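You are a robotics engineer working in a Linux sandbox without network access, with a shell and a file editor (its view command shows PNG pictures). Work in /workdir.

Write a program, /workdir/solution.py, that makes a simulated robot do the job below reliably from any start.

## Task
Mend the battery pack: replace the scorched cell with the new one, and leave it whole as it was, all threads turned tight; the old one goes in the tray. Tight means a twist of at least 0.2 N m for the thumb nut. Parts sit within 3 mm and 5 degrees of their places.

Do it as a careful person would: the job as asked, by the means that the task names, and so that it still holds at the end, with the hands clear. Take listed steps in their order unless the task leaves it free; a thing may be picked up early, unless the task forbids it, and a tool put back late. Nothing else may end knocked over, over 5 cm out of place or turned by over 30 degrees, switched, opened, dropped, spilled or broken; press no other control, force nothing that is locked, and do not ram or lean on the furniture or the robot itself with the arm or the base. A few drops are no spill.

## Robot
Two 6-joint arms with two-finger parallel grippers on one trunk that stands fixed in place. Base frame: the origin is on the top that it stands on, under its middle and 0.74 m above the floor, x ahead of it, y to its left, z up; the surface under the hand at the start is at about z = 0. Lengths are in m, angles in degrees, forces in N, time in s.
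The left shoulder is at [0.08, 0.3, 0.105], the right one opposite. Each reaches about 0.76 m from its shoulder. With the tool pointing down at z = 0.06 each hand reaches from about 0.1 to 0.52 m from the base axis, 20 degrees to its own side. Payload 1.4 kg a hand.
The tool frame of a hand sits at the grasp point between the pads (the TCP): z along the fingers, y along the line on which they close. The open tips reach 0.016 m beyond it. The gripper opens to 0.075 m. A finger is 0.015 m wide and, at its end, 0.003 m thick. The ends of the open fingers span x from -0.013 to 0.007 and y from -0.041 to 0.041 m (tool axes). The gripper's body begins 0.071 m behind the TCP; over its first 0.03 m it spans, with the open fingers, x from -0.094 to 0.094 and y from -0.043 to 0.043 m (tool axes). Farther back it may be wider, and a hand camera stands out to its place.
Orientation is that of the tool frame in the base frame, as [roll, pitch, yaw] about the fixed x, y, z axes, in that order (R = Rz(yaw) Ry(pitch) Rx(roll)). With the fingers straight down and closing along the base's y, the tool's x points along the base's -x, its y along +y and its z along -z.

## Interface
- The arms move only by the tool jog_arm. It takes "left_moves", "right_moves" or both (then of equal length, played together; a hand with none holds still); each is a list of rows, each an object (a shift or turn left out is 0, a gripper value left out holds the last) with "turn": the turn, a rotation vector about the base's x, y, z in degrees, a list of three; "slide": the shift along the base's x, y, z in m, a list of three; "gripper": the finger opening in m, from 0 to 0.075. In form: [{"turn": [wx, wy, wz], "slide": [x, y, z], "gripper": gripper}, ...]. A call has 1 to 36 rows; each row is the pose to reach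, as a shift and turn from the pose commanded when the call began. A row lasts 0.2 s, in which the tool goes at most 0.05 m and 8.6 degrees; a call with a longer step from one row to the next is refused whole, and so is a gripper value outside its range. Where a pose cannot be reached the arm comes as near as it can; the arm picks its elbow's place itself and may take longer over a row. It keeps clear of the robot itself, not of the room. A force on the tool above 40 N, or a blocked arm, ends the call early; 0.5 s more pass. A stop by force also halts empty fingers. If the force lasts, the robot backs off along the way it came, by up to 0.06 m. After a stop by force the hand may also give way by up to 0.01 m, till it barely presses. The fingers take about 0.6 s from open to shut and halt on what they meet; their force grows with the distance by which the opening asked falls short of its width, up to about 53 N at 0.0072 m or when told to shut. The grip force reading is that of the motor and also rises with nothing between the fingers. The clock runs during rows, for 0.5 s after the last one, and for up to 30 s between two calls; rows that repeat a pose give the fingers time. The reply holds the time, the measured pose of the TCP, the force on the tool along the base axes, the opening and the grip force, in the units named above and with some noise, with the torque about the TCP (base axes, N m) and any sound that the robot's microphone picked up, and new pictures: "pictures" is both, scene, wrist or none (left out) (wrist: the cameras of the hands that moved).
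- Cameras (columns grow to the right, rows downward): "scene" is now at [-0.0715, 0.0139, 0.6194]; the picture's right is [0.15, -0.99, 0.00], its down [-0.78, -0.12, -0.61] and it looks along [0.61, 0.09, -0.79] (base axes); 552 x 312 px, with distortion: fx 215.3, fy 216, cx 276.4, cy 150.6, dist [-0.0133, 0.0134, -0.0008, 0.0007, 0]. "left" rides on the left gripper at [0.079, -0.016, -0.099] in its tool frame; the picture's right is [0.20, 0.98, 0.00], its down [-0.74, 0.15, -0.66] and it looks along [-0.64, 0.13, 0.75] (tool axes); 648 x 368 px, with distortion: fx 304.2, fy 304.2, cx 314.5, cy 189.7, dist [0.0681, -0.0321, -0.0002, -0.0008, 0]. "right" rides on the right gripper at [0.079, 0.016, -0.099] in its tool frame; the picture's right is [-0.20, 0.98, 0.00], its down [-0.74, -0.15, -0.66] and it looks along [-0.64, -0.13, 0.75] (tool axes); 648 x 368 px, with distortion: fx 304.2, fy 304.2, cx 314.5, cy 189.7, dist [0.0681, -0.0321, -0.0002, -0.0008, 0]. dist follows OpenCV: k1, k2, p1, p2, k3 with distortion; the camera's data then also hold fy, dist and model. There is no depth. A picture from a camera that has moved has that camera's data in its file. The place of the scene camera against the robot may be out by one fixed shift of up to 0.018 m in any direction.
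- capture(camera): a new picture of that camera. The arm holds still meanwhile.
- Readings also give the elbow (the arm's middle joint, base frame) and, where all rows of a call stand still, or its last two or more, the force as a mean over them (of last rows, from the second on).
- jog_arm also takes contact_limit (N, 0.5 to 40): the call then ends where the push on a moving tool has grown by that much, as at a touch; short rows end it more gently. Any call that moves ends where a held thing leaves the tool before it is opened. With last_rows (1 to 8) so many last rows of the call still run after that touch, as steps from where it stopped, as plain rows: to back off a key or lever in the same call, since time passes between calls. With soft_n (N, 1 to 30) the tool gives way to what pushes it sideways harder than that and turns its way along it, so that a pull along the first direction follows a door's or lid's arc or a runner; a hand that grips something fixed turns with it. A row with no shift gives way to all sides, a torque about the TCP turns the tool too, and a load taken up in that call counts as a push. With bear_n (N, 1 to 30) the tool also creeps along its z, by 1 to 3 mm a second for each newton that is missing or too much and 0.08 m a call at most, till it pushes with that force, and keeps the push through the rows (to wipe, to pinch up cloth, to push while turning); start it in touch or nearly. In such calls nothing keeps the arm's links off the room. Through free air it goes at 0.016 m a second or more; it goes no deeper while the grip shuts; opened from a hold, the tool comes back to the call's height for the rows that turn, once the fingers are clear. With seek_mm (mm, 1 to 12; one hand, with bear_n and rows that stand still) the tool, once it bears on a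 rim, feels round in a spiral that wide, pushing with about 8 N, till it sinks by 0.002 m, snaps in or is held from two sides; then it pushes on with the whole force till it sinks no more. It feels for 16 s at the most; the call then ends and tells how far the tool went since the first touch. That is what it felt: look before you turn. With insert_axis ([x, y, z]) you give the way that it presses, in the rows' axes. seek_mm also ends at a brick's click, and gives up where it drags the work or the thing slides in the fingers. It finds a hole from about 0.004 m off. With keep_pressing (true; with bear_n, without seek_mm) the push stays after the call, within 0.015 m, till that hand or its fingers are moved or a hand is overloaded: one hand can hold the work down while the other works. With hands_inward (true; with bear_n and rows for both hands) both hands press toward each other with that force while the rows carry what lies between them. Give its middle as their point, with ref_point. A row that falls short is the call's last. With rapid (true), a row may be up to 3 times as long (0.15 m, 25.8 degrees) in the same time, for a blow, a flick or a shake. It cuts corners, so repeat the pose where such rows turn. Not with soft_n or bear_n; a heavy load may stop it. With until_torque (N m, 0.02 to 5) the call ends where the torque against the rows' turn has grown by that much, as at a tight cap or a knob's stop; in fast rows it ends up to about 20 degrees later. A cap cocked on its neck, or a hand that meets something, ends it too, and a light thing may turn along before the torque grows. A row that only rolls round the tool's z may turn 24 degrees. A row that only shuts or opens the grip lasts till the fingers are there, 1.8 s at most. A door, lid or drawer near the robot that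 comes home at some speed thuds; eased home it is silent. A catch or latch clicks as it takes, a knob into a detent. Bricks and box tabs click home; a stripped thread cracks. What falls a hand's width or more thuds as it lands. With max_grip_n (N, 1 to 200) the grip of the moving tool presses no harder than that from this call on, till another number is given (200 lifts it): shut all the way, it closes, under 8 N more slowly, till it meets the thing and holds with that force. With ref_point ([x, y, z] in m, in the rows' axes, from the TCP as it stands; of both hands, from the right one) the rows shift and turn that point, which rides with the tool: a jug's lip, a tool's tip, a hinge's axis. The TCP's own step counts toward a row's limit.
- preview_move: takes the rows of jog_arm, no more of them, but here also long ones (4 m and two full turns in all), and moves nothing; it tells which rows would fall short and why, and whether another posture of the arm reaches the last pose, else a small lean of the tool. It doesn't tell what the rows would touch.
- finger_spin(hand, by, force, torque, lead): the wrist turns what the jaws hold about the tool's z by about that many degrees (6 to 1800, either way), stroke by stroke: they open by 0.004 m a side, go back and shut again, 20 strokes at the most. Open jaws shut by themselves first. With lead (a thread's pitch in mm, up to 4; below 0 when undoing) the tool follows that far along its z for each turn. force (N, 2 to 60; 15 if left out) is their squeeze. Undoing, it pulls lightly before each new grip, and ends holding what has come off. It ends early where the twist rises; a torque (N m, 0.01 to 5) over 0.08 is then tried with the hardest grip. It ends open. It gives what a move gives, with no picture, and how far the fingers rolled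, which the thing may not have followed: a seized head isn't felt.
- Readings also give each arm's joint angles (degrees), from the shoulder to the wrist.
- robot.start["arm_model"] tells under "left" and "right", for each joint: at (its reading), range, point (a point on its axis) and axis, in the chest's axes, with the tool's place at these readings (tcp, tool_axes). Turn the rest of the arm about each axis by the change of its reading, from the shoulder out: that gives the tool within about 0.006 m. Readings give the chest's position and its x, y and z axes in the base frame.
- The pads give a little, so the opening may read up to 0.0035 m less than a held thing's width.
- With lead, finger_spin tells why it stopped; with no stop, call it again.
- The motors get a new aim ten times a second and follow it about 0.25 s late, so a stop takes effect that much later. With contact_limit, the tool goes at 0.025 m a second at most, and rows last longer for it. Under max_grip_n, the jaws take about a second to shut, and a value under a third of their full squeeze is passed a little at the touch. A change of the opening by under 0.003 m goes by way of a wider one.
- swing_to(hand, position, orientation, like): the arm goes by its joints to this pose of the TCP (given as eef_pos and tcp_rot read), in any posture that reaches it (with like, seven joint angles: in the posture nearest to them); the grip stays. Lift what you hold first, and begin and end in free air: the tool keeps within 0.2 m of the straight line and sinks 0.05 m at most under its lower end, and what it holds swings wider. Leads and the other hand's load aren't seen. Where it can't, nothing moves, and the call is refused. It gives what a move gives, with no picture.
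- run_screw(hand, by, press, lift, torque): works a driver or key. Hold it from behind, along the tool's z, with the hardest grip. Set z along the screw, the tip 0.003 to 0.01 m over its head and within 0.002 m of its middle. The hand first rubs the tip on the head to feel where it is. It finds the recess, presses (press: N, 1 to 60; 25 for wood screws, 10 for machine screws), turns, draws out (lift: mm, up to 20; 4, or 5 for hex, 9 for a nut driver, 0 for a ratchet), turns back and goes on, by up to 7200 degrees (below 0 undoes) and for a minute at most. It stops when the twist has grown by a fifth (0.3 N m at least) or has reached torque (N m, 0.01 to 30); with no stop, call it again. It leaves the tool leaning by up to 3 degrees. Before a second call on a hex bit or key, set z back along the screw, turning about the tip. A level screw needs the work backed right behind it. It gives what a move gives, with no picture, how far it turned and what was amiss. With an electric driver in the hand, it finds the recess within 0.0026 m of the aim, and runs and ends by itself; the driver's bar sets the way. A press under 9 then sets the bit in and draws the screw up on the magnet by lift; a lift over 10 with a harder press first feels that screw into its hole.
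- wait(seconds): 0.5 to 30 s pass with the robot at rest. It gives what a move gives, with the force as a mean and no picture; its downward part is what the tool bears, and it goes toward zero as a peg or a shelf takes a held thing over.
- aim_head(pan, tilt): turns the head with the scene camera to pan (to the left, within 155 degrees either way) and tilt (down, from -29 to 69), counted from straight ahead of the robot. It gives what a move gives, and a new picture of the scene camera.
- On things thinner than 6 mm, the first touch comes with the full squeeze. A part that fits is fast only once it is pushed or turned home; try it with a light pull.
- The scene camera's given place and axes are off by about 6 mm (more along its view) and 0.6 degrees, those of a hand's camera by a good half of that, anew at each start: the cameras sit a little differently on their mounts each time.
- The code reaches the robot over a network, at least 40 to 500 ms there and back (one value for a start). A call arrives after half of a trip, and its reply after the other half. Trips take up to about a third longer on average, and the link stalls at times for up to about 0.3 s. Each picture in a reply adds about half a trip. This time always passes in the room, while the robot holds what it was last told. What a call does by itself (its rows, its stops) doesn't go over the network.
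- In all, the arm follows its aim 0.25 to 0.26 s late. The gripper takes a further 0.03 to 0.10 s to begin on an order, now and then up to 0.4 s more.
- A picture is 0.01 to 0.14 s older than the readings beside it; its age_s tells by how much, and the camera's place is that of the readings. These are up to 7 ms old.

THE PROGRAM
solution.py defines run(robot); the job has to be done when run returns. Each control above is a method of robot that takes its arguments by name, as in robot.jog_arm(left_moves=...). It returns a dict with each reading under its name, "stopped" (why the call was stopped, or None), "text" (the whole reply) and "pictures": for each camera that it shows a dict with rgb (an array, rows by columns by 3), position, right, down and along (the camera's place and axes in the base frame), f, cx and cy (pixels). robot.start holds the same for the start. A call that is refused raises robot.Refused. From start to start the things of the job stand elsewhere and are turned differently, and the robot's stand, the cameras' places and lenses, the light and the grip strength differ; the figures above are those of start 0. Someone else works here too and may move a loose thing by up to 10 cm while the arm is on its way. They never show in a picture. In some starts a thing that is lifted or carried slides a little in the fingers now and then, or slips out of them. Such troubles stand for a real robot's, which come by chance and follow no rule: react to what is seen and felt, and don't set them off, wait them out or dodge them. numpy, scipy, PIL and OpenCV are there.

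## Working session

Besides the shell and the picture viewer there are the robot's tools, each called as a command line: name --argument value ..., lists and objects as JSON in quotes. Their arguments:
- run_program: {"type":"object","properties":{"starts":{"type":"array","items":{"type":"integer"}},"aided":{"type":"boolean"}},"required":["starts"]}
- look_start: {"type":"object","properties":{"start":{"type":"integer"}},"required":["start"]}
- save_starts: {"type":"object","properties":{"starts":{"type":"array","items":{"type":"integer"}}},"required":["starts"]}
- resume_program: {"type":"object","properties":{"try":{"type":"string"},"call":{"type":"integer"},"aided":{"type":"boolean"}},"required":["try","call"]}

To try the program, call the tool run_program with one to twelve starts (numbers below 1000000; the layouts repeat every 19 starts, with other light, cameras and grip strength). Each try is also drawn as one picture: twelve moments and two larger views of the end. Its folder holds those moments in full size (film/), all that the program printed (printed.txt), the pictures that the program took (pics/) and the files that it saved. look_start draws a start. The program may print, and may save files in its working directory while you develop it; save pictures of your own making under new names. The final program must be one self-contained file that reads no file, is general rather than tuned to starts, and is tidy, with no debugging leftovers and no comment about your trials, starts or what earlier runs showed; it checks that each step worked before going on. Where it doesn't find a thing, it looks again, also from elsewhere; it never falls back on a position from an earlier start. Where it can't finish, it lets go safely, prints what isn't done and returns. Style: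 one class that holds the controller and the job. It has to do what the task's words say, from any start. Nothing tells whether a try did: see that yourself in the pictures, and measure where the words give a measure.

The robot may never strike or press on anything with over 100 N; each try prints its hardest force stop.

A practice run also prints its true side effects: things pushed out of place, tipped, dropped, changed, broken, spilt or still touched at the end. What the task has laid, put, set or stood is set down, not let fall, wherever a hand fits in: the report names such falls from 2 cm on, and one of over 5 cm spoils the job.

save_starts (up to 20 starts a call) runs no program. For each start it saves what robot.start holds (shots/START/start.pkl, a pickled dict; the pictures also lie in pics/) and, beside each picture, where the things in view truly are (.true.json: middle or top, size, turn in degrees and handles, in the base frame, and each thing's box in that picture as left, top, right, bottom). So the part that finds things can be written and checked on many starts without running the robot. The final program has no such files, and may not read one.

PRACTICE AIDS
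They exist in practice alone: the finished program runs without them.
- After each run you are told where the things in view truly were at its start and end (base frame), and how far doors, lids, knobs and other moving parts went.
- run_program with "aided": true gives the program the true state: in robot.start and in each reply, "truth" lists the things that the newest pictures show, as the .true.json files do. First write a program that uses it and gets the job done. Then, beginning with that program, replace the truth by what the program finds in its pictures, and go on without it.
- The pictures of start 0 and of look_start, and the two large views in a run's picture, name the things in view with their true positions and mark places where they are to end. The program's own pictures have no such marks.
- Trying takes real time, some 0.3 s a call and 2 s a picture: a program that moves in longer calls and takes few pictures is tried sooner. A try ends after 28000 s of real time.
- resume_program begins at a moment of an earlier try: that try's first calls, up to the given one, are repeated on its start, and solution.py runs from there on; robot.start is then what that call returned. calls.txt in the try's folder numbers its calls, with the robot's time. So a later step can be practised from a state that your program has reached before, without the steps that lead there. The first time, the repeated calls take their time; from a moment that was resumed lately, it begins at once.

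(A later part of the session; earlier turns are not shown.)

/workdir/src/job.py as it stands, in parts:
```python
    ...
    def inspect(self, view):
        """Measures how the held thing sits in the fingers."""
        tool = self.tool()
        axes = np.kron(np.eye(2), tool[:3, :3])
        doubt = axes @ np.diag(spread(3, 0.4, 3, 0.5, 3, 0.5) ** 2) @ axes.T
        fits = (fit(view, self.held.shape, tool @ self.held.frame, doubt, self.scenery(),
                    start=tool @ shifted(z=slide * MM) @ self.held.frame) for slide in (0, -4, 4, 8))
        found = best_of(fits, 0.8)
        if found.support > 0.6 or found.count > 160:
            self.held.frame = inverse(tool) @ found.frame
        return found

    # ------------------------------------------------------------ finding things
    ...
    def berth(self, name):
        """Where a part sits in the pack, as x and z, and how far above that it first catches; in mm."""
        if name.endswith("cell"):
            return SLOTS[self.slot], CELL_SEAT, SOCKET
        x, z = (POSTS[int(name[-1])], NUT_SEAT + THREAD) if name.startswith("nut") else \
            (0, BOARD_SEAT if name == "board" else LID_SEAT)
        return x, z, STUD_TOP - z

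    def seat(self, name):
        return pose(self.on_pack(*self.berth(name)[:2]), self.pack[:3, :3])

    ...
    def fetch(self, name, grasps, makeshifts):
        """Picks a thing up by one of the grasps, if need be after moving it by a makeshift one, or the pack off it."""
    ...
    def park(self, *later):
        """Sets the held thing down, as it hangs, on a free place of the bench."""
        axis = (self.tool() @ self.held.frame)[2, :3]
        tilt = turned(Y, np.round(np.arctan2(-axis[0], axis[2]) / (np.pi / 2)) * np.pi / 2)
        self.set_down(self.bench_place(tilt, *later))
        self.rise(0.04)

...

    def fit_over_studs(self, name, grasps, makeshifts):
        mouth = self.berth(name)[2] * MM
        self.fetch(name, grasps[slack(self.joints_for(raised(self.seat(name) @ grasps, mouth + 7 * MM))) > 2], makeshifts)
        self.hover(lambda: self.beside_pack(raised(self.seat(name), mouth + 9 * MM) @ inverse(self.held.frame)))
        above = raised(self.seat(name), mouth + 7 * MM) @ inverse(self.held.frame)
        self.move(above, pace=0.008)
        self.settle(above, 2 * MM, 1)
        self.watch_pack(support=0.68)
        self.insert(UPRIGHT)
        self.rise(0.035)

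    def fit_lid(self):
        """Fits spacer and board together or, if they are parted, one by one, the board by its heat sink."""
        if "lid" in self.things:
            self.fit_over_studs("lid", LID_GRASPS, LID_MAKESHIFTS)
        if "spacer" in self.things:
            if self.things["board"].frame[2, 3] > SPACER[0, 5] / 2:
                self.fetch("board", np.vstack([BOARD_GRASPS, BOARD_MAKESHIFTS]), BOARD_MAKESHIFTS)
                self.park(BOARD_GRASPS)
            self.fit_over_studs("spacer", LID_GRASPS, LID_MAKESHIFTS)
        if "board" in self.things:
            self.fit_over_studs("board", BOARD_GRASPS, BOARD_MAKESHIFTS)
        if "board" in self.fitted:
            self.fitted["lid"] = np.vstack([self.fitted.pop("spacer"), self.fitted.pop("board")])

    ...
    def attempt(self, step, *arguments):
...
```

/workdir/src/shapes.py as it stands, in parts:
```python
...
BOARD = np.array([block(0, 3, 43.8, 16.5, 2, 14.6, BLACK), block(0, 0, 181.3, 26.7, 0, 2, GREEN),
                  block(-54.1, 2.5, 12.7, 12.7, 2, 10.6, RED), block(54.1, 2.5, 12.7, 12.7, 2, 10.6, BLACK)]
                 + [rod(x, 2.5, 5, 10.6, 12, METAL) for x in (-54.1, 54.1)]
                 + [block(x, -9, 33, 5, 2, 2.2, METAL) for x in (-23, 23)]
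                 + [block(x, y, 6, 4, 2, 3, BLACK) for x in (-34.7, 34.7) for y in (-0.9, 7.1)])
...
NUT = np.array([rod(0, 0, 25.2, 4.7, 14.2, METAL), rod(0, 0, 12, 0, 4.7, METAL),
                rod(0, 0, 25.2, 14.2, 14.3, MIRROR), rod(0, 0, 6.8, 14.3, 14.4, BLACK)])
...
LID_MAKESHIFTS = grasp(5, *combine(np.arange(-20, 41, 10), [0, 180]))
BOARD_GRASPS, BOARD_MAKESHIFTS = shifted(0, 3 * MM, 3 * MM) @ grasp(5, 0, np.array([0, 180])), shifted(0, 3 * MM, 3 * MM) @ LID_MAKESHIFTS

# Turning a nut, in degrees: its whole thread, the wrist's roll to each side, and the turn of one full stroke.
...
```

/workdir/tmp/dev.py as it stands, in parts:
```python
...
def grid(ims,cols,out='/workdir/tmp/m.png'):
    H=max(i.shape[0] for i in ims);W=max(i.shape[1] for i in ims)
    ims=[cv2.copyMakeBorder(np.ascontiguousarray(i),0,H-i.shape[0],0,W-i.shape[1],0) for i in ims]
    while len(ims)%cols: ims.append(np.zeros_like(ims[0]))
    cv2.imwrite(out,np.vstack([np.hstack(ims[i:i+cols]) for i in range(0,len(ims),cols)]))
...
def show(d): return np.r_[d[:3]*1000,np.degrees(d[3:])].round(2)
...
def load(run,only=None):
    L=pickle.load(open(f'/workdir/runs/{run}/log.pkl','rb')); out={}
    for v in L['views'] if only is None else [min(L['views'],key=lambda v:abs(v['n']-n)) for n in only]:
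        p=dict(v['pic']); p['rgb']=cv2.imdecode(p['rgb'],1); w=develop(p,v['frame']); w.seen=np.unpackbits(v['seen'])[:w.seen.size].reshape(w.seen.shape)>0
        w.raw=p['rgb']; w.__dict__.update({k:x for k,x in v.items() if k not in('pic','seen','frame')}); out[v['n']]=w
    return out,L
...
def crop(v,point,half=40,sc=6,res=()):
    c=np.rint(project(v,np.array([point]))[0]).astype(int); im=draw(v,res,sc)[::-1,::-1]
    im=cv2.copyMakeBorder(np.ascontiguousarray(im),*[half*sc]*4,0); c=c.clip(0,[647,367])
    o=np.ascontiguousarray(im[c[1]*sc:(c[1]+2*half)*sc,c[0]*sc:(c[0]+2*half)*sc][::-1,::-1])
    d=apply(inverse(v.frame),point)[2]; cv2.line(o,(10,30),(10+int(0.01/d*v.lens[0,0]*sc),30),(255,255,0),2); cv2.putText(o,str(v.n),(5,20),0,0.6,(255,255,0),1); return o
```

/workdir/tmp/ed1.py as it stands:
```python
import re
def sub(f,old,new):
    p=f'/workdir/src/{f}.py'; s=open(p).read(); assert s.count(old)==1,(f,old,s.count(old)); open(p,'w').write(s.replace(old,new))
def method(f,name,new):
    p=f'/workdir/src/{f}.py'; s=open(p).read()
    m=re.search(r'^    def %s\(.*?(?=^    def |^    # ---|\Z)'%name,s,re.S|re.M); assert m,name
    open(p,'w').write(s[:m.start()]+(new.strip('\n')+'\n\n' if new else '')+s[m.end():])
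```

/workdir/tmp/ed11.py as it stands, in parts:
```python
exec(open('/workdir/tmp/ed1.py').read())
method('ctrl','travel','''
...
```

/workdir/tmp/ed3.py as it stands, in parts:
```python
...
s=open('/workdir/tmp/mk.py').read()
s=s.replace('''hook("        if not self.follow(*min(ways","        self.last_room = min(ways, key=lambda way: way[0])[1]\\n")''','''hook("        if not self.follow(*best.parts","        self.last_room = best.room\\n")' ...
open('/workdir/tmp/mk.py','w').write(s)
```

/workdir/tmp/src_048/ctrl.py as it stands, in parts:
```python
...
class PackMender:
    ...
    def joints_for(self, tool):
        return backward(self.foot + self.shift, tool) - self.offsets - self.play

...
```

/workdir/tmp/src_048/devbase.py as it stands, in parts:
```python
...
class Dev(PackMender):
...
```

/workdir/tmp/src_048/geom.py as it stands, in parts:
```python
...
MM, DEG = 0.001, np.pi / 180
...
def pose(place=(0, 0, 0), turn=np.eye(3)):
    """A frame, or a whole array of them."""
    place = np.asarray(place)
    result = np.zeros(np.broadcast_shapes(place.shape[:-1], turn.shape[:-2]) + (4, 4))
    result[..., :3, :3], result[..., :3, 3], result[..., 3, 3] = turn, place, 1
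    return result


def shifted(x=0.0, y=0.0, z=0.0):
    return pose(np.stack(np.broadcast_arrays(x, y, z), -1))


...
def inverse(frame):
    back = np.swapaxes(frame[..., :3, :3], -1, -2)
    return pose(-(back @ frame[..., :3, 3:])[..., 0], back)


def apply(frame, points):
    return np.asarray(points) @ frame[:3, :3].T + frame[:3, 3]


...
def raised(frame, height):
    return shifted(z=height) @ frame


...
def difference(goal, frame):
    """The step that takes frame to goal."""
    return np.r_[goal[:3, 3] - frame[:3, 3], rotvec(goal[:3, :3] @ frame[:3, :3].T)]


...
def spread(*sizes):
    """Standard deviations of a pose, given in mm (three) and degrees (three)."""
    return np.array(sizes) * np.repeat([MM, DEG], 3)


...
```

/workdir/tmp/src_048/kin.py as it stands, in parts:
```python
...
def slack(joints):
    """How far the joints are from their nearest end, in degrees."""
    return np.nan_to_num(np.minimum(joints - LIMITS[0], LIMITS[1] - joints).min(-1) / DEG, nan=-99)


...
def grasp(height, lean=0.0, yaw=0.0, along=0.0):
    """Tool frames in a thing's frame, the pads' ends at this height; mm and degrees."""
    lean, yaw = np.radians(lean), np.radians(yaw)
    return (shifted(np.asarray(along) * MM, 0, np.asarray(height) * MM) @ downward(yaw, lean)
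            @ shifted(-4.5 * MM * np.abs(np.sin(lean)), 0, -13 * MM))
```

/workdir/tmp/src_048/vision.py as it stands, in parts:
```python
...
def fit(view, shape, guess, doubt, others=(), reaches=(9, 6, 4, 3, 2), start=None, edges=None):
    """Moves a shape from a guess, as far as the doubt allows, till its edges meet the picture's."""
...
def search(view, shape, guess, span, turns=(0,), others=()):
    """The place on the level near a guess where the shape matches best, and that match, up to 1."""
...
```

```bash
cd /workdir; cut -c1-190 runs/050_start87/log.txt | grep -v " move " | tail -120
```

```text
[('pack base', [0.328, -0.255, 0.047]), ('cell', [0.339, -0.256, 0.039]), ('cell', [0.363, -0.26, 0.039]), ('cell', [0.385, -0.263, 0.039]), ('cell spacer', [0.108, -0.136, 0.006]), ('contac
#1 t=629 r=1 grip 0.075 tool [ 105.1 -131.2  143.4] F [0.3, -0.2, 0.3] [-0.03, 0.0, -0.02] gap 0.0748 0.0
    truth base(328,-255,47 y-9 t0) cell(339,-256,39 y47 t180) cell(363,-260,39 y-8 t0) cell(385,-263,39 y-8 t180) spacer(108,-136,6 y162 t0) board(118,-139,20 y163 t0) nut(398,-399,8 y-116 t
#2 t=629 r=6 survey tray 0.96 (326,-30 y117) pack 0.28 (53,-130 y-24) holder 0.74 (129,0 y135) leaflet 1.00 (524,-89 y-47) new cell 0.53 (355,-272 y6)
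#4 t=642 r=12 travel to [ 294. -264.  145.] [  9.  -7. 106.  72.   1.  -6.] room 1000 miss [ 0.7  1.1 -0.2  0.4 -0.1 -0.5]
    truth cell(271,-246,39 y-8 t0) cell(294,-249,39 y-8 t180) cell(317,-253,39 y-8 t0)
#5 t=642 r=15 pack 0.94 446 [ 0.   0.  -1.2 -1.3  0.7  0. ] off [-0.  -0.1 -0.8  1.1  0.5] at [ 336.2 -257.5] -11.8
#6 t=647 r=17 travel to [ 294. -331.  146.] [-11. -11. 110.  76.  18. -70.] room 36 miss [ 1.2 -0.4  1.5 -0.1 -0.6  0.4]
#7 t=647 r=19 pack 0.95 537 [-1.8 -2.6 -1.4 -0.   1.1  0.2] off [-0.1 -0.1 -0.7  1.7 -2.5] at [ 336.3 -258.2] -8.7
#8 t=654 r=21 travel to [ 276. -198.  146.] [ 31.  -9. 107.  78. -21.  77.] room 1000 miss [-0.3 -0.2 -0.2  0.2 -0.3 -0.4]
#9 t=654 r=23 pack 0.88 439 [ 1.8  1.3  1.6 -0.3 -0.6  0.3] off [-0.4 -0.1 -0.3  1.9 -2.7] at [ 335.  -255.5] -8.3
#9 t=654 r=23 MARK ready
#9 t=654 r=23 MARK fit_lid
#10 t=658 r=25 travel to [ 117. -142.   65.] [ 58. -20. 135.  66.  -2.  78.] room 1000 miss [-1.4  0.5 -0.3  0.2  0.5  0.3]
#11 t=658 r=29 sight board  True 0.75 305 [4.9 0.1 1.3 0.2 0.3 0.2] at [ 122.9 -138.9   13.8]
#13 t=664 r=34 refine board 0.66 323 [ 0.2 -0.2  0.1 -0.   0.1 -0.1]
#15 t=670 r=36 grip 0.000 tool [ 122.3 -141.4   34.6] F [1.4, 1.6, -0.7] [0.0, -0.01, 0.01] gap 0.0163 33.5
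#16 t=677 r=41 travel to [ 259. -343.   41.] [-13.  -3. 127.  57.  -2.  10.] room 21 miss [ 1.   0.2 -0.9  0.  -0.2  0.1]
    truth board(252,-339,28 y160 t1)
#17 t=677 r=43 in hand board 0.79 298 [ 0.6 -0.  -1.  -0.2  0.4 -0.1] [ 0.3  3.  19.7]
#18 t=682 r=46 touch [ 259.2 -342.8   15.7] miss [ 1.2 -0.1 -5.  -0.3 -0.4 -0.1] F [-0.4, -0.4, 4.1]
#19 t=683 r=47 touch [ 258.  -342.7   20.2] miss [-0.3  0.8 -0.7 -0.1  0.1  0.2] F [-2.3, 1.3, -0.6]
#20 t=685 r=48 grip 0.030 tool [ 258.4 -343.2   20.9] F [0.8, 0.2, 0.7] [-0.05, 0.03, -0.03] gap 0.0304 0.1
#23 t=697 r=53 travel to [  99. -133.   50.] [ 92. -16. 136.  62.  -2. -68.] room 1000 miss [-1.7  0.8  0.3  1.1  0.1  0.2]
    truth board(252,-339,8 y160 t0)
#24 t=697 r=55 sight spacer  True 1.00 100 [-8.7  4.5  0.6  0.1  0.1 -1.2] at [ 109.3 -134.5    0.6]
#25 t=701 r=57 travel to [  90. -128.   51.] [ 95. -16. 135.  61.  -2. -64.] room 1000 miss [ 0.1 -1.7 -0.9 -0.5  0.2 -0.4]
#26 t=701 r=59 sight spacer  True 1.00 93 [-0.4  0.5  0.4  0.   0.1  0.3] at [ 108.9 -134.     1. ]
#28 t=705 r=61 refine spacer 1.00 148 [-0.3 -0.2 -0.   0.1  0.1 -0. ]
#30 t=710 r=63 grip 0.000 tool [  90.1 -127.5   19. ] F [0.6, -1.1, -0.9] [-0.01, -0.06, 0.0] gap 0.026 37.8
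#32 t=720 r=70 travel to [ 348. -303.  120.] [-1. 11. 93. 76. -2. 10.] room 1000 miss [ 2.4 -1.1  0.5  0.3  0.2 -0. ]
    truth spacer(317,-297,109 y-9 t1)
#33 t=720 r=71 in hand spacer 0.98 81 [ 1.7 -0.2 -0.2 -0.  -0.5  0.3] [21.5 -0.2 17.6]
#33 t=720 r=72 pack 0.95 508 [-1.2 -0.9  0.  -0.4  0.  -0. ] off [-0.4 -0.2 -0.3  2.  -2.8] at [ 335.1 -255.4] -8.3
    truth spacer(328,-255,108 y-9 t1)
#35 t=724 r=75 in hand spacer 1.00 85 [-0.1  0.1 -0.3  0.   0.2  0. ] [21.4 -0.1 17.3]
#35 t=724 r=75 pack 1.00 78 [-0.3  1.9 -0.   0.   0.  -0. ] off [-0.4 -0.2 -0.3  2.  -2.8] at [ 334.9 -255.2] -8.3
#39 t=732 r=81 touch [ 356.2 -258.1  102.8] miss [-0.5  0.3 -0.1 -0.1  0.3 -0.1] F [-1.1, 0.2, -1.1]
#40 t=735 r=84 touch [ 356.7 -258.4   72.8] miss [-1.  -0.5 -5.4 -0.2  0.6 -0. ] F [2.8, 0.7, 4.2]
#41 t=736 r=87 touch [ 357.7 -257.8   77.2] miss [-0.1 -0.5 -1.3  0.   0.  -0.1] F [-0.1, -0.6, -0.4]
#42 t=738 r=88 grip 0.038 tool [ 357.9 -257.9   78.6] F [1.0, -0.8, 1.0] [-0.03, -0.06, -0.02] gap 0.0383 0.1
#44 t=745 r=91 travel to [ 265. -345.   54.] [-14.  15. 110.  75.   0.   8.] room 1000 miss [ 1.3 -1.9 -2.6 -0.3  0.3  0. ]
    truth spacer(328,-254,67 y-9 t0)
#45 t=745 r=93 sight board  True 0.88 447 [-2.  -0.1  1.2  0.4  0.2  0.1] at [ 258.  -340.1    1.2]
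#47 t=748 r=97 refine board 0.83 484 [ 0.   0.   0.7  0.3  0.3 -0. ]
#49 t=755 r=100 grip 0.000 tool [ 261.3 -345.    21.8] F [-1.8, 0.2, -0.2] [0.02, 0.02, 0.01] gap 0.0163 34.1
#51 t=767 r=109 travel to [ 195. -137.   40.] [  78.  -19.  147.   50.  -21. -100.] room 18 miss [-1.2  2.4  2.1  0.2 -1.1  0.1]
    truth board(196,-143,23 y0 t2)
#52 t=767 r=111 in hand board 0.70 275 [ 0.6 -0.  -0.3  0.1  1.   0. ] [-2.1  3.  20.1]
#53 t=771 r=113 touch [ 195.3 -137.1   15.6] miss [-3.7 -0.6 -6.5 -0.2  1.4  0.4] F [-0.7, 0.0, 4.2]
#54 t=773 r=114 touch [ 199.  -136.4   21.6] miss [ 0.1 -0.7 -1.3 -0.3  0.2  0.2] F [0.2, -0.6, -1.2]
#55 t=774 r=115 grip 0.030 tool [ 199.1 -135.8   22.9] F [1.1, -1.7, 0.3] [-0.02, 0.03, 0.03] gap 0.0305 0.1
#57 t=785 r=120 travel to [ 200. -137.   53.] [ 43.  -3. 124.  60.  -2.  45.] room 1000 miss [-0.4  1.4 -0.8  0.3 -0.4 -0.2]
    truth board(199,-140,8 y-1 t0)
#58 t=785 r=121 sight board  True 0.93 494 [ 5.2 -0.6  1.5  0.1  0.3 -0.6] at [ 205.2 -140.6    1.5]
#60 t=788 r=124 refine board 0.89 512 [-0.5  0.5  0.4  0.2  0.2 -0.1]
#63 t=795 r=126 grip 0.000 tool [ 205.6 -136.1   23.4] F [-0.3, -1.0, -0.5] [0.0, -0.02, -0.01] gap 0.0163 33.6
#64 t=800 r=130 travel to [ 330. -297.  124.] [ 0.  8. 97. 76. -2. 11.] room 1000 miss [ 0.4 -1.   0.3 -0.2  0.   0.3]
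    truth board(321,-298,109 y-9 t1)
#65 t=800 r=131 in hand board 0.88 278 [ 0.2 -0.1  0.  -0.2 -0.2 -0.3] [ 0.9 -3.1 21.5]
#65 t=800 r=132 pack 0.90 232 [-1.5 -0.1  2.2  0.   0.3  0.1] off [-0.2 -0.2 -0.5  2.  -2.8] at [ 335.6 -256.1] -8.3
    truth board(329,-256,109 y-9 t1)
#67 t=804 r=135 in hand board 0.88 274 [-0.1 -0.   0.2 -0.1 -0.1 -0.1] [ 0.8 -3.1 21.7]
#67 t=804 r=136 pack 0.99 97 [-0.8  1.4 -0.7 -0.3  0.1  0.1] off [-0.2 -0.2 -0.4  2.  -2.8] at [ 335.5 -255.6] -8.3
#69 t=810 r=139 touch [ 336.8 -252.5  107.2] miss [0.5 0.1 0.1 0.1 0.1 0.1] F [1.2, -0.3, -0.4]
#70 t=812 r=143 touch [ 336.3 -252.6   89.7] miss [-0.5 -0.1 -5.9  0.   0.4 -0.1] F [1.4, -0.3, 3.6]
#71 t=814 r=150 touch [ 336.9 -252.5   94.6] miss [ 0.1  0.3 -1.2 -0.  -0.1  0.1] F [-1.4, -0.4, 0.0]
#72 t=815 r=153 grip 0.028 tool [ 336.7 -252.7   95.8] F [0.0, 0.4, -0.3] [0.02, 0.01, 0.01] gap 0.0283 0.0
#73 t=817 r=154 MARK fit_nut 0
#74 t=822 r=156 travel to [ 398. -399.   52.] [-15.  27.  87.  67.  -2.  -1.] room 1000 miss [-0.1 -0.2 -3.2  0.3  0.3 -0. ]
    truth board(327,-254,81 y-9 t0)
#75 t=822 r=158 sight nut 0  True 0.88 106 [ 8.5 -2.3 -0.8 -0.   0.1  0. ] at [ 406.5 -401.3   -0.8]
#76 t=825 r=159 travel to [ 407. -401.   52.] [-15.  30.  84.  67.  -2.  -1.] room 1000 miss [-0.1 -0.4 -0.2  0.   0.2 -0. ]
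#77 t=825 r=160 sight nut 0  True 0.91 117 [ 0.9 -0.3 -1.3 -0.1  0.4  0. ] at [ 407.5 -401.5   -2.1]
#79 t=828 r=163 refine nut 0 0.83 118 [ 0.2  0.1 -0.5 -0.1  0.2  0. ]
#82 t=835 r=166 grip 0.000 tool [ 405.4 -401.4   18.7] F [-0.1, -0.7, -1.0] [-0.01, -0.01, -0.04] gap 0.0236 34.6
#83 t=843 r=171 travel to [ 256. -246.  128.] [ 29. -19. 119.  80.  -2. -99.] room 1000 miss [-1.1  1.8 -0.9 -0.3 -0.2  0.1]
    truth nut(249,-245,118 y26 t1)
#84 t=843 r=173 in hand nut 0 0.92 95 [ 0.9 -0.5 -1.6 -0.1  2.9  0. ] [-1.8 -0.5 19.6]
#84 t=843 r=174 pack 0.95 422 [ 0.  -0.1  1.  -0.5 -0.3 -0.4] off [-0.4 -0.2 -0.3  2.1 -2.8] at [ 334.3 -253.8] -8.8
#87 t=850 r=179 touch [ 254.6 -243.6  105. ] miss [ 0.4 -0.1  1.  -0.  -0.1  0. ] F [0.3, 1.2, 0.7]
#88 t=852 r=185 touch [ 254.2 -243.4   95.3] miss [ 0.  -1.  -4.3 -0.1  0.1 -0.2] F [0.8, 0.6, 3.4]
#89 t=854 r=188 touch [ 254.2 -242.4   98.5] miss [-0.   0.2 -1.1 -0.   0.   0. ] F [0.9, 0.8, 1.3]
    truth nut(247,-242,89 y26 t0)
#90 t=854 r=190 in hand nut 0 0.83 90 [-0.7 -0.3  1.2  0.   2.2 -0. ] [-2.5 -0.7 20.8]
#90 t=854 r=191 pack 0.92 511 [ 0.2  0.3  0.4  0.  -0.3 -0. ] off [-0.4 -0.2 -0.2  2.2 -2.8] at [ 333.6 -253.2] -8.7
#91 t=857 r=196 grip 0.036 tool [ 253.4 -242.1   99.5] F [0.2, -0.8, 0.4] [-0.03, 0.01, -0.02] gap 0.0354 0.0
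#92 t=859 r=197 MARK fit_nut 1
#93 t=867 r=200 travel to [ 401. -141.   52.] [23. 32. 80. 69. -2. 30.] room 1000 miss [ 0.5 -0.9 -1.1 -0.4  0.2  0. ]
#94 t=867 r=203 sight nut 1  True 0.73 91 [ 6.8  1.  -0.  -0.1  0.   0. ] at [ 407.8 -140.    -0. ]
#96 t=871 r=206 refine nut 1 0.69 100 [-0.6 -0.   0.7 -0.  -0.1  0. ]
#98 t=876 r=209 grip 0.000 tool [ 407.9 -140.4   25.1] F [-2.7, -0.6, -0.2] [0.04, 0.01, -0.03] gap 0.0238 34.3
#99 t=881 r=212 travel to [ 415. -266.  131.] [ 1. 24. 74. 82. -2. 52.] room 1000 miss [ 0.3  0.8  1.3  0.2 -0.2 -0. ]
    truth nut(407,-268,113 y-109 t0)
#100 t=881 r=213 in hand nut 1 0.88 94 [ 0.2 -0.3 -0.5 -0.1  4.6  0. ] [ 0.9 -0.3 23.9]
#100 t=881 r=214 pack 0.80 355 [ 1.4 -0.3  1.1  0.2 -0.5  0.4] off [-0.3 -0.2 -0.3  2.1 -2.7] at [ 333.5 -253.5] -8.6
#104 t=890 r=221 touch [ 414.1 -264.8  109.4] miss [-0.7  0.2 -0.2 -0.   0.1 -0.1] F [1.0, 0.1, -0.6]
#105 t=892 r=224 touch [ 414.8 -265.    99.7] miss [-0.6 -0.3 -4.6  0.   0.5 -0.1] F [5.3, 0.7, 3.9]
#106 t=894 r=226 touch [ 415.4 -264.7  103.2] miss [ 0.  -0.  -1.   0.1 -0.1  0. ] F [-1.9, -0.5, -2.1]
    truth nut(409,-266,89 y-108 t0)
#107 t=894 r=228 in hand nut 1 0.95 105 [ 0.8  0.  -0.3 -0.   0.9  0. ] [ 1.7 -0.2 23.6]
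#107 t=894 r=230 pack 0.87 443 [ 0.7  0.4 -0.3 -0.  -0.   0.2] off [-0.3 -0.2 -0.3  2.1 -2.7] at [ 333.9 -253.4] -8.3
#108 t=898 r=236 grip 0.036 tool [ 415.2 -265.   104.5] F [0.4, 0.1, -0.7] [0.04, -0.03, 0.02] gap 0.0359 0.1
#109 t=899 r=237 MARK end
```

```bash
cd /workdir; python3 - <<'E'
import glob,re,numpy as np
for name in ('nut','new cell','old cell','lid'):
  R=[]
  for f in sorted(glob.glob('runs/03[5-9]_start*/log.txt')+glob.glob('runs/04*_start*/log.txt')):
    fresh=False
    for l in open(f):
        if 'grip 0.000' in l: fresh=True
        m=re.search(r'in hand %s.* ([01]\.\d\d) (\d+) \[(.*?)\]'%name,l)
        if m and fresh: R.append([float(m[1]),*map(float,m[3].split())]); fresh=False
  R=np.array(R); R=R[R[:,0]>0.6]
  print(name,len(R),'mean',R.mean(0).round(2),'sd',R.std(0).round(2),'pitch pct',np.percentile(R[:,5],[5,25,50,75,95]).round(1))
E
cat > tmp/an.py <<'E'
exec(open('/workdir/tmp/dev.py').read())
ims=[]
V,L=load('050_start87',[84,100,107])
for n,v in V.items():
    tool=v.frame@inverse(v.mount); h=v.held
    axes=np.kron(np.eye(2),tool[:3,:3])
    res=[]
    for pd in (3,0.7):
        f=fit(v,NUT,tool@h.frame,axes@np.diag(spread(3,0.4,3,0.5,pd,0.5)**2)@axes.T,[(np.vstack(list(v.fitted.values())),v.pack)])
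        print(n,pd,'%.2f'%f.support,f.count,show(difference(inverse(tool)@f.frame,h.frame))); ims.append(crop(v,apply(f.frame,[0,0,0.008]),42,6,[f]))
grid(ims[::2]+ims[1::2],3)
E
python3 tmp/an.py
```

```text
nut 114 mean [ 0.91  0.53 -0.07 -0.25 -0.    2.76  0.  ] sd [0.05 0.8  0.18 1.43 0.11 1.68 0.  ] pitch pct [0.2 1.  3.3 4.1 4.8]
new cell 89 mean [ 0.9   0.   -0.07 -0.02 -0.02 -0.52 -0.03] sd [0.07 1.01 0.26 1.77 0.22 1.79 0.17] pitch pct [-4.1 -0.9  0.   0.3  2. ]
old cell 24 mean [ 0.83 -0.58 -0.07  0.09  0.05 -1.01  0.02] sd [0.09 0.73 0.21 1.24 0.18 1.06 0.06] pitch pct [-3.1 -1.1 -0.8 -0.6  0.1]
lid 45 mean [ 0.78 -0.11  0.04  0.02  0.04 -0.19  0.  ] sd [0.09 0.59 0.13 0.95 0.19 0.96 0.26] pitch pct [-2.3 -0.1  0.   0.1  0.5]
84 3 0.92 95 [ 0.92 -0.49 -1.62 -0.12  2.94  0.01]
84 0.7 0.90 91 [-1.79 -0.83  1.01 -0.3   0.48 -0.  ]
100 3 0.88 94 [ 0.15 -0.26 -0.54 -0.11  4.58  0.01]
100 0.7 0.83 89 [-0.56 -0.25 -0.23 -0.14  0.21  0.  ]
107 3 0.80 88 [-0.07 -0.19  0.93  0.04  4.1  -0.01]
107 0.7 0.94 104 [ 0.35 -0.02  0.14 -0.01  0.35  0.  ]
```

View /workdir/tmp/m.png

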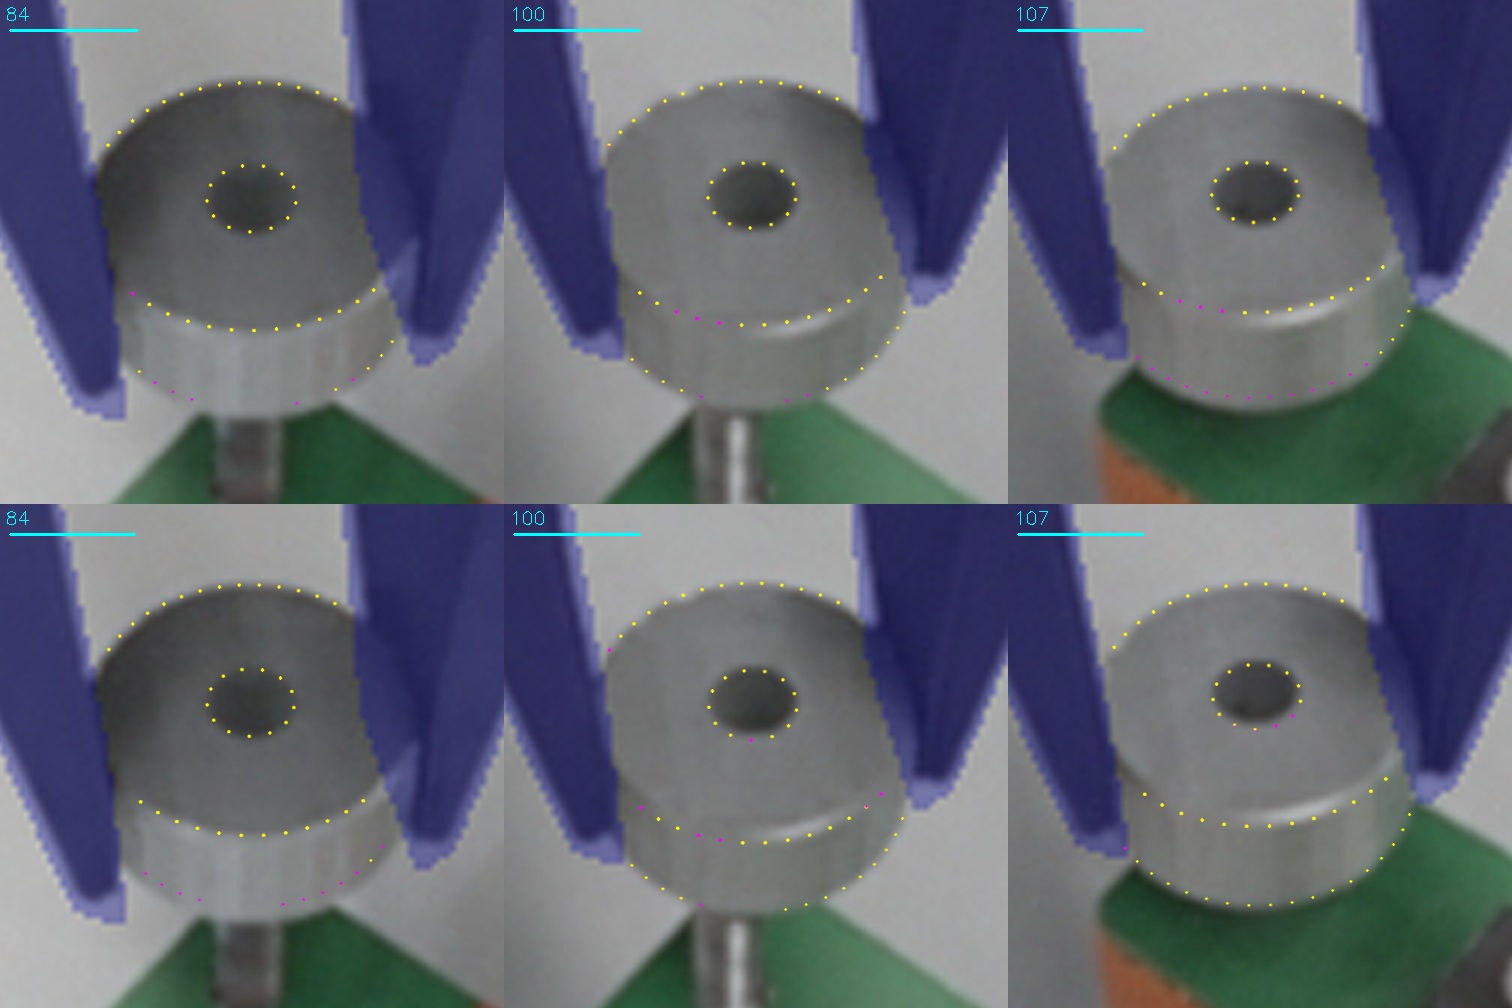

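```bash
cd /workdir; python3 - <<'E'
exec(open('/workdir/tmp/ed1.py').read())
sub('job','''        """Measures how the held thing sits in the fingers."""''','''        """Measures how the held thing sits in the fingers; a nut's chamfer feigns a slight tilt, which is left out."""''')
sub('job','''            self.held.frame = inverse(tool) @ found.frame
        return found
''','''            before, self.held.frame = self.held.frame, inverse(tool) @ found.frame
            if self.held.shape is NUT and abs(difference(self.held.frame, before)[4]) < 6.5 * DEG:
                top = NUT[0, 5] * Z
                self.held.frame = pose(apply(self.held.frame, top), before[:3, :3]) @ pose(-top)
        return found
''')
sub('job','self.held.shape is NUT and','self.held.name.startswith("nut") and')
sub('job','''    def fit_over_studs(self, name, grasps, makeshifts):
        mouth = self.berth(name)[2] * MM
        self.fetch(name, grasps[slack(self.joints_for(raised(self.seat(name) @ grasps, mouth + 7 * MM))) > 2], makeshifts)
''','''    def suited(self, name, grasps):
        """Those of the grasps in which the arm can bring a part over the studs."""
        return grasps[slack(self.joints_for(raised(self.seat(name) @ grasps, (self.berth(name)[2] + 7) * MM))) > 2]

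    def fit_over_studs(self, name, grasps, makeshifts):
        mouth = self.berth(name)[2] * MM
        self.fetch(name, self.suited(name, grasps), makeshifts)
''')
sub('job','''                self.park(BOARD_GRASPS)
''','''                self.park(self.suited("board", BOARD_GRASPS))
''')
sub('job','''self.fetch("board", np.vstack([BOARD_GRASPS, BOARD_MAKESHIFTS]), BOARD_MAKESHIFTS)''','''self.fetch("board", BOARD_MAKESHIFTS, BOARD_MAKESHIFTS)''')
sub('shapes','''BOARD_GRASPS, BOARD_MAKESHIFTS = shifted(0, 3 * MM, 3 * MM) @ grasp(5, 0, np.array([0, 180])), shifted(0, 3 * MM, 3 * MM) @ LID_MAKESHIFTS
''','''BOARD_GRASPS = shifted(0, BOARD[0, 1]) @ grasp(8, 0, np.array([0, 180]))
BOARD_MAKESHIFTS = shifted(0, BOARD[0, 1], 3 * MM) @ LID_MAKESHIFTS
''')
E
cat > tmp/e21.py <<'E'
import builtins
def job(s):
    ins=s.insert; cnt=[0]
    def bad(turn):
        cnt[0]+=1
        if cnt[0]==1: s.pack=s.pack@shifted(0,0.017); print('SABOTAGE far')
        if cnt[0]==3: s.pack=s.pack@shifted(0.002,0.003); print('SABOTAGE near')
        ins(turn)
    Dev.insert=lambda q,t: bad(t)
    s.attempt(s.fit_nut,0); s.attempt(s.fit_nut,1)
E
sed -i 's/    ins=s.insert; cnt=\[0\]/    ins=lambda t: PackMender.insert(s,t); cnt=[0]/' tmp/e21.py
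python3 tmp/mk.py tmp/e21.py runs/050_start87 'fit_nut 0'; wc -l runs/050_start87/calls.txt; sed -n '195,203p;268,276p' runs/050_start87/calls.txt
```

```text
resume at call 73
308 runs/050_start87/calls.txt
195 624.1 s jog_arm
196 625.5 s wait
197 625.9 s capture
198 626.6 s capture
199 627.2 s capture
200 629.4 s jog_arm
201 629.9 s capture
202 635.5 s capture
203 641.5 s jog_arm
268 809.9 s jog_arm
269 812.2 s jog_arm
270 813.9 s jog_arm
271 815.2 s jog_arm
272 817.2 s jog_arm
273 821.7 s jog_arm
274 822.1 s capture
275 824.8 s jog_arm
276 825.3 s capture
```

```bash
cd /workdir; ls; head -c 600 solution.py; wc -l solution.py src/*.py; cat tmp/e21.py
```

```text
pics
runs
shots
solution.py
src
start0
tmp
"""Mends the battery pack with one arm: nuts and lid off, the scorched cell exchanged, and all put back tight.

The parts are modelled as blocks and rods, which are fitted to the pictures. Each sight of the pack from the
hand's camera also corrects the errors of the arm's readings. Frames are 4 x 4 matrices, lengths in m.
"""
from types import SimpleNamespace as Record

import cv2
import numpy as np
from scipy import ndimage
from scipy.linalg import block_diag
from scipy.spatial.transform import Rotation

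MM, DEG = 0.001, np.pi / 180
X, Y, Z = np.eye(3)
LEVEL = np.eye(6)[:, [0, 1, 5]]


# ----  1937 solution.py
   312 src/ctrl.py
    85 src/devbase.py
    90 src/geom.py
   876 src/job.py
    65 src/kin.py
    21 src/model.py
   122 src/shapes.py
   331 src/vision.py
  3839 total
import builtins
def job(s):
    ins=lambda t: PackMender.insert(s,t); cnt=[0]
    def bad(turn):
        cnt[0]+=1
        if cnt[0]==1: s.pack=s.pack@shifted(0,0.017); print('SABOTAGE far')
        if cnt[0]==3: s.pack=s.pack@shifted(0.002,0.003); print('SABOTAGE near')
        ins(turn)
    Dev.insert=lambda q,t: bad(t)
    s.attempt(s.fit_nut,0); s.attempt(s.fit_nut,1)
```

resume_program --try "050_start87" --call 272 --aided true

```text
start 87: the program ran to its end; ended at 3071 s after 205 calls; force stops 0; side effects: pack nut0 is still touched; picture: runs/051_start87/film.png
truly, at the start (base frame, m): pack base middle [0.449, -0.249, 0.047], turned -14.0 degrees; cell middle [0.393, -0.234, 0.038], turned -14.0 degrees; cell middle [0.415, -0.24, 0.038], turned -14.0 degrees; cell middle [0.438, -0.246, 0.038], turned -14.0 degrees; cell middle [0.345, -0.171, 0.033], turned -47.0 degrees; cell middle [0.482, -0.257, 0.038], turned -14.0 degrees; cell middle [0.505, -0.263, 0.038], turned -14.0 degrees; cell spacer middle [0.449, -0.249, 0.067], turned -14.0 degrees; contact board middle [0.449, -0.249, 0.081], turned -14.0 degrees; thumb nut middle [0.369, -0.228, 0.083], turned -14.0 degrees; thumb nut middle [0.528, -0.269, 0.083], turned -14.0 degrees; scorched cell middle [0.46, -0.251, 0.038], turned -14.0 degrees; pack scrap top [0.332, -0.023, 0.004], turned 122.0 degrees; tray middle [0.332, -0.023, 0.018], turned 122.0 degrees; cell holder middle [0.134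, 0.007, 0.012], turned -45.0 degrees; leaflet middle [0.604, -0.022, 0.133], turned -48.0 degrees
truly, at the end (base frame, m): pack base middle [0.329, -0.252, 0.047], turned -8.0 degrees; cell spacer middle [0.329, -0.252, 0.067], turned -8.0 degrees; thumb nut middle [0.148, 0.154, 0.109], turned -11.0 degrees; cell holder middle [0.134, 0.007, 0.012], turned -45.0 degrees; tray middle [0.332, -0.023, 0.018], turned 122.0 degrees; leaflet middle [0.604, -0.022, 0.133], turned -48.0 degrees
Trying again: the pack can't be found | Trying again: the pack can't be found | Trying again: the pack can't be found | Trying again: the pack can't be found |     raise RuntimeError("the pack can't be found") | RuntimeError: the pack can't be found
```

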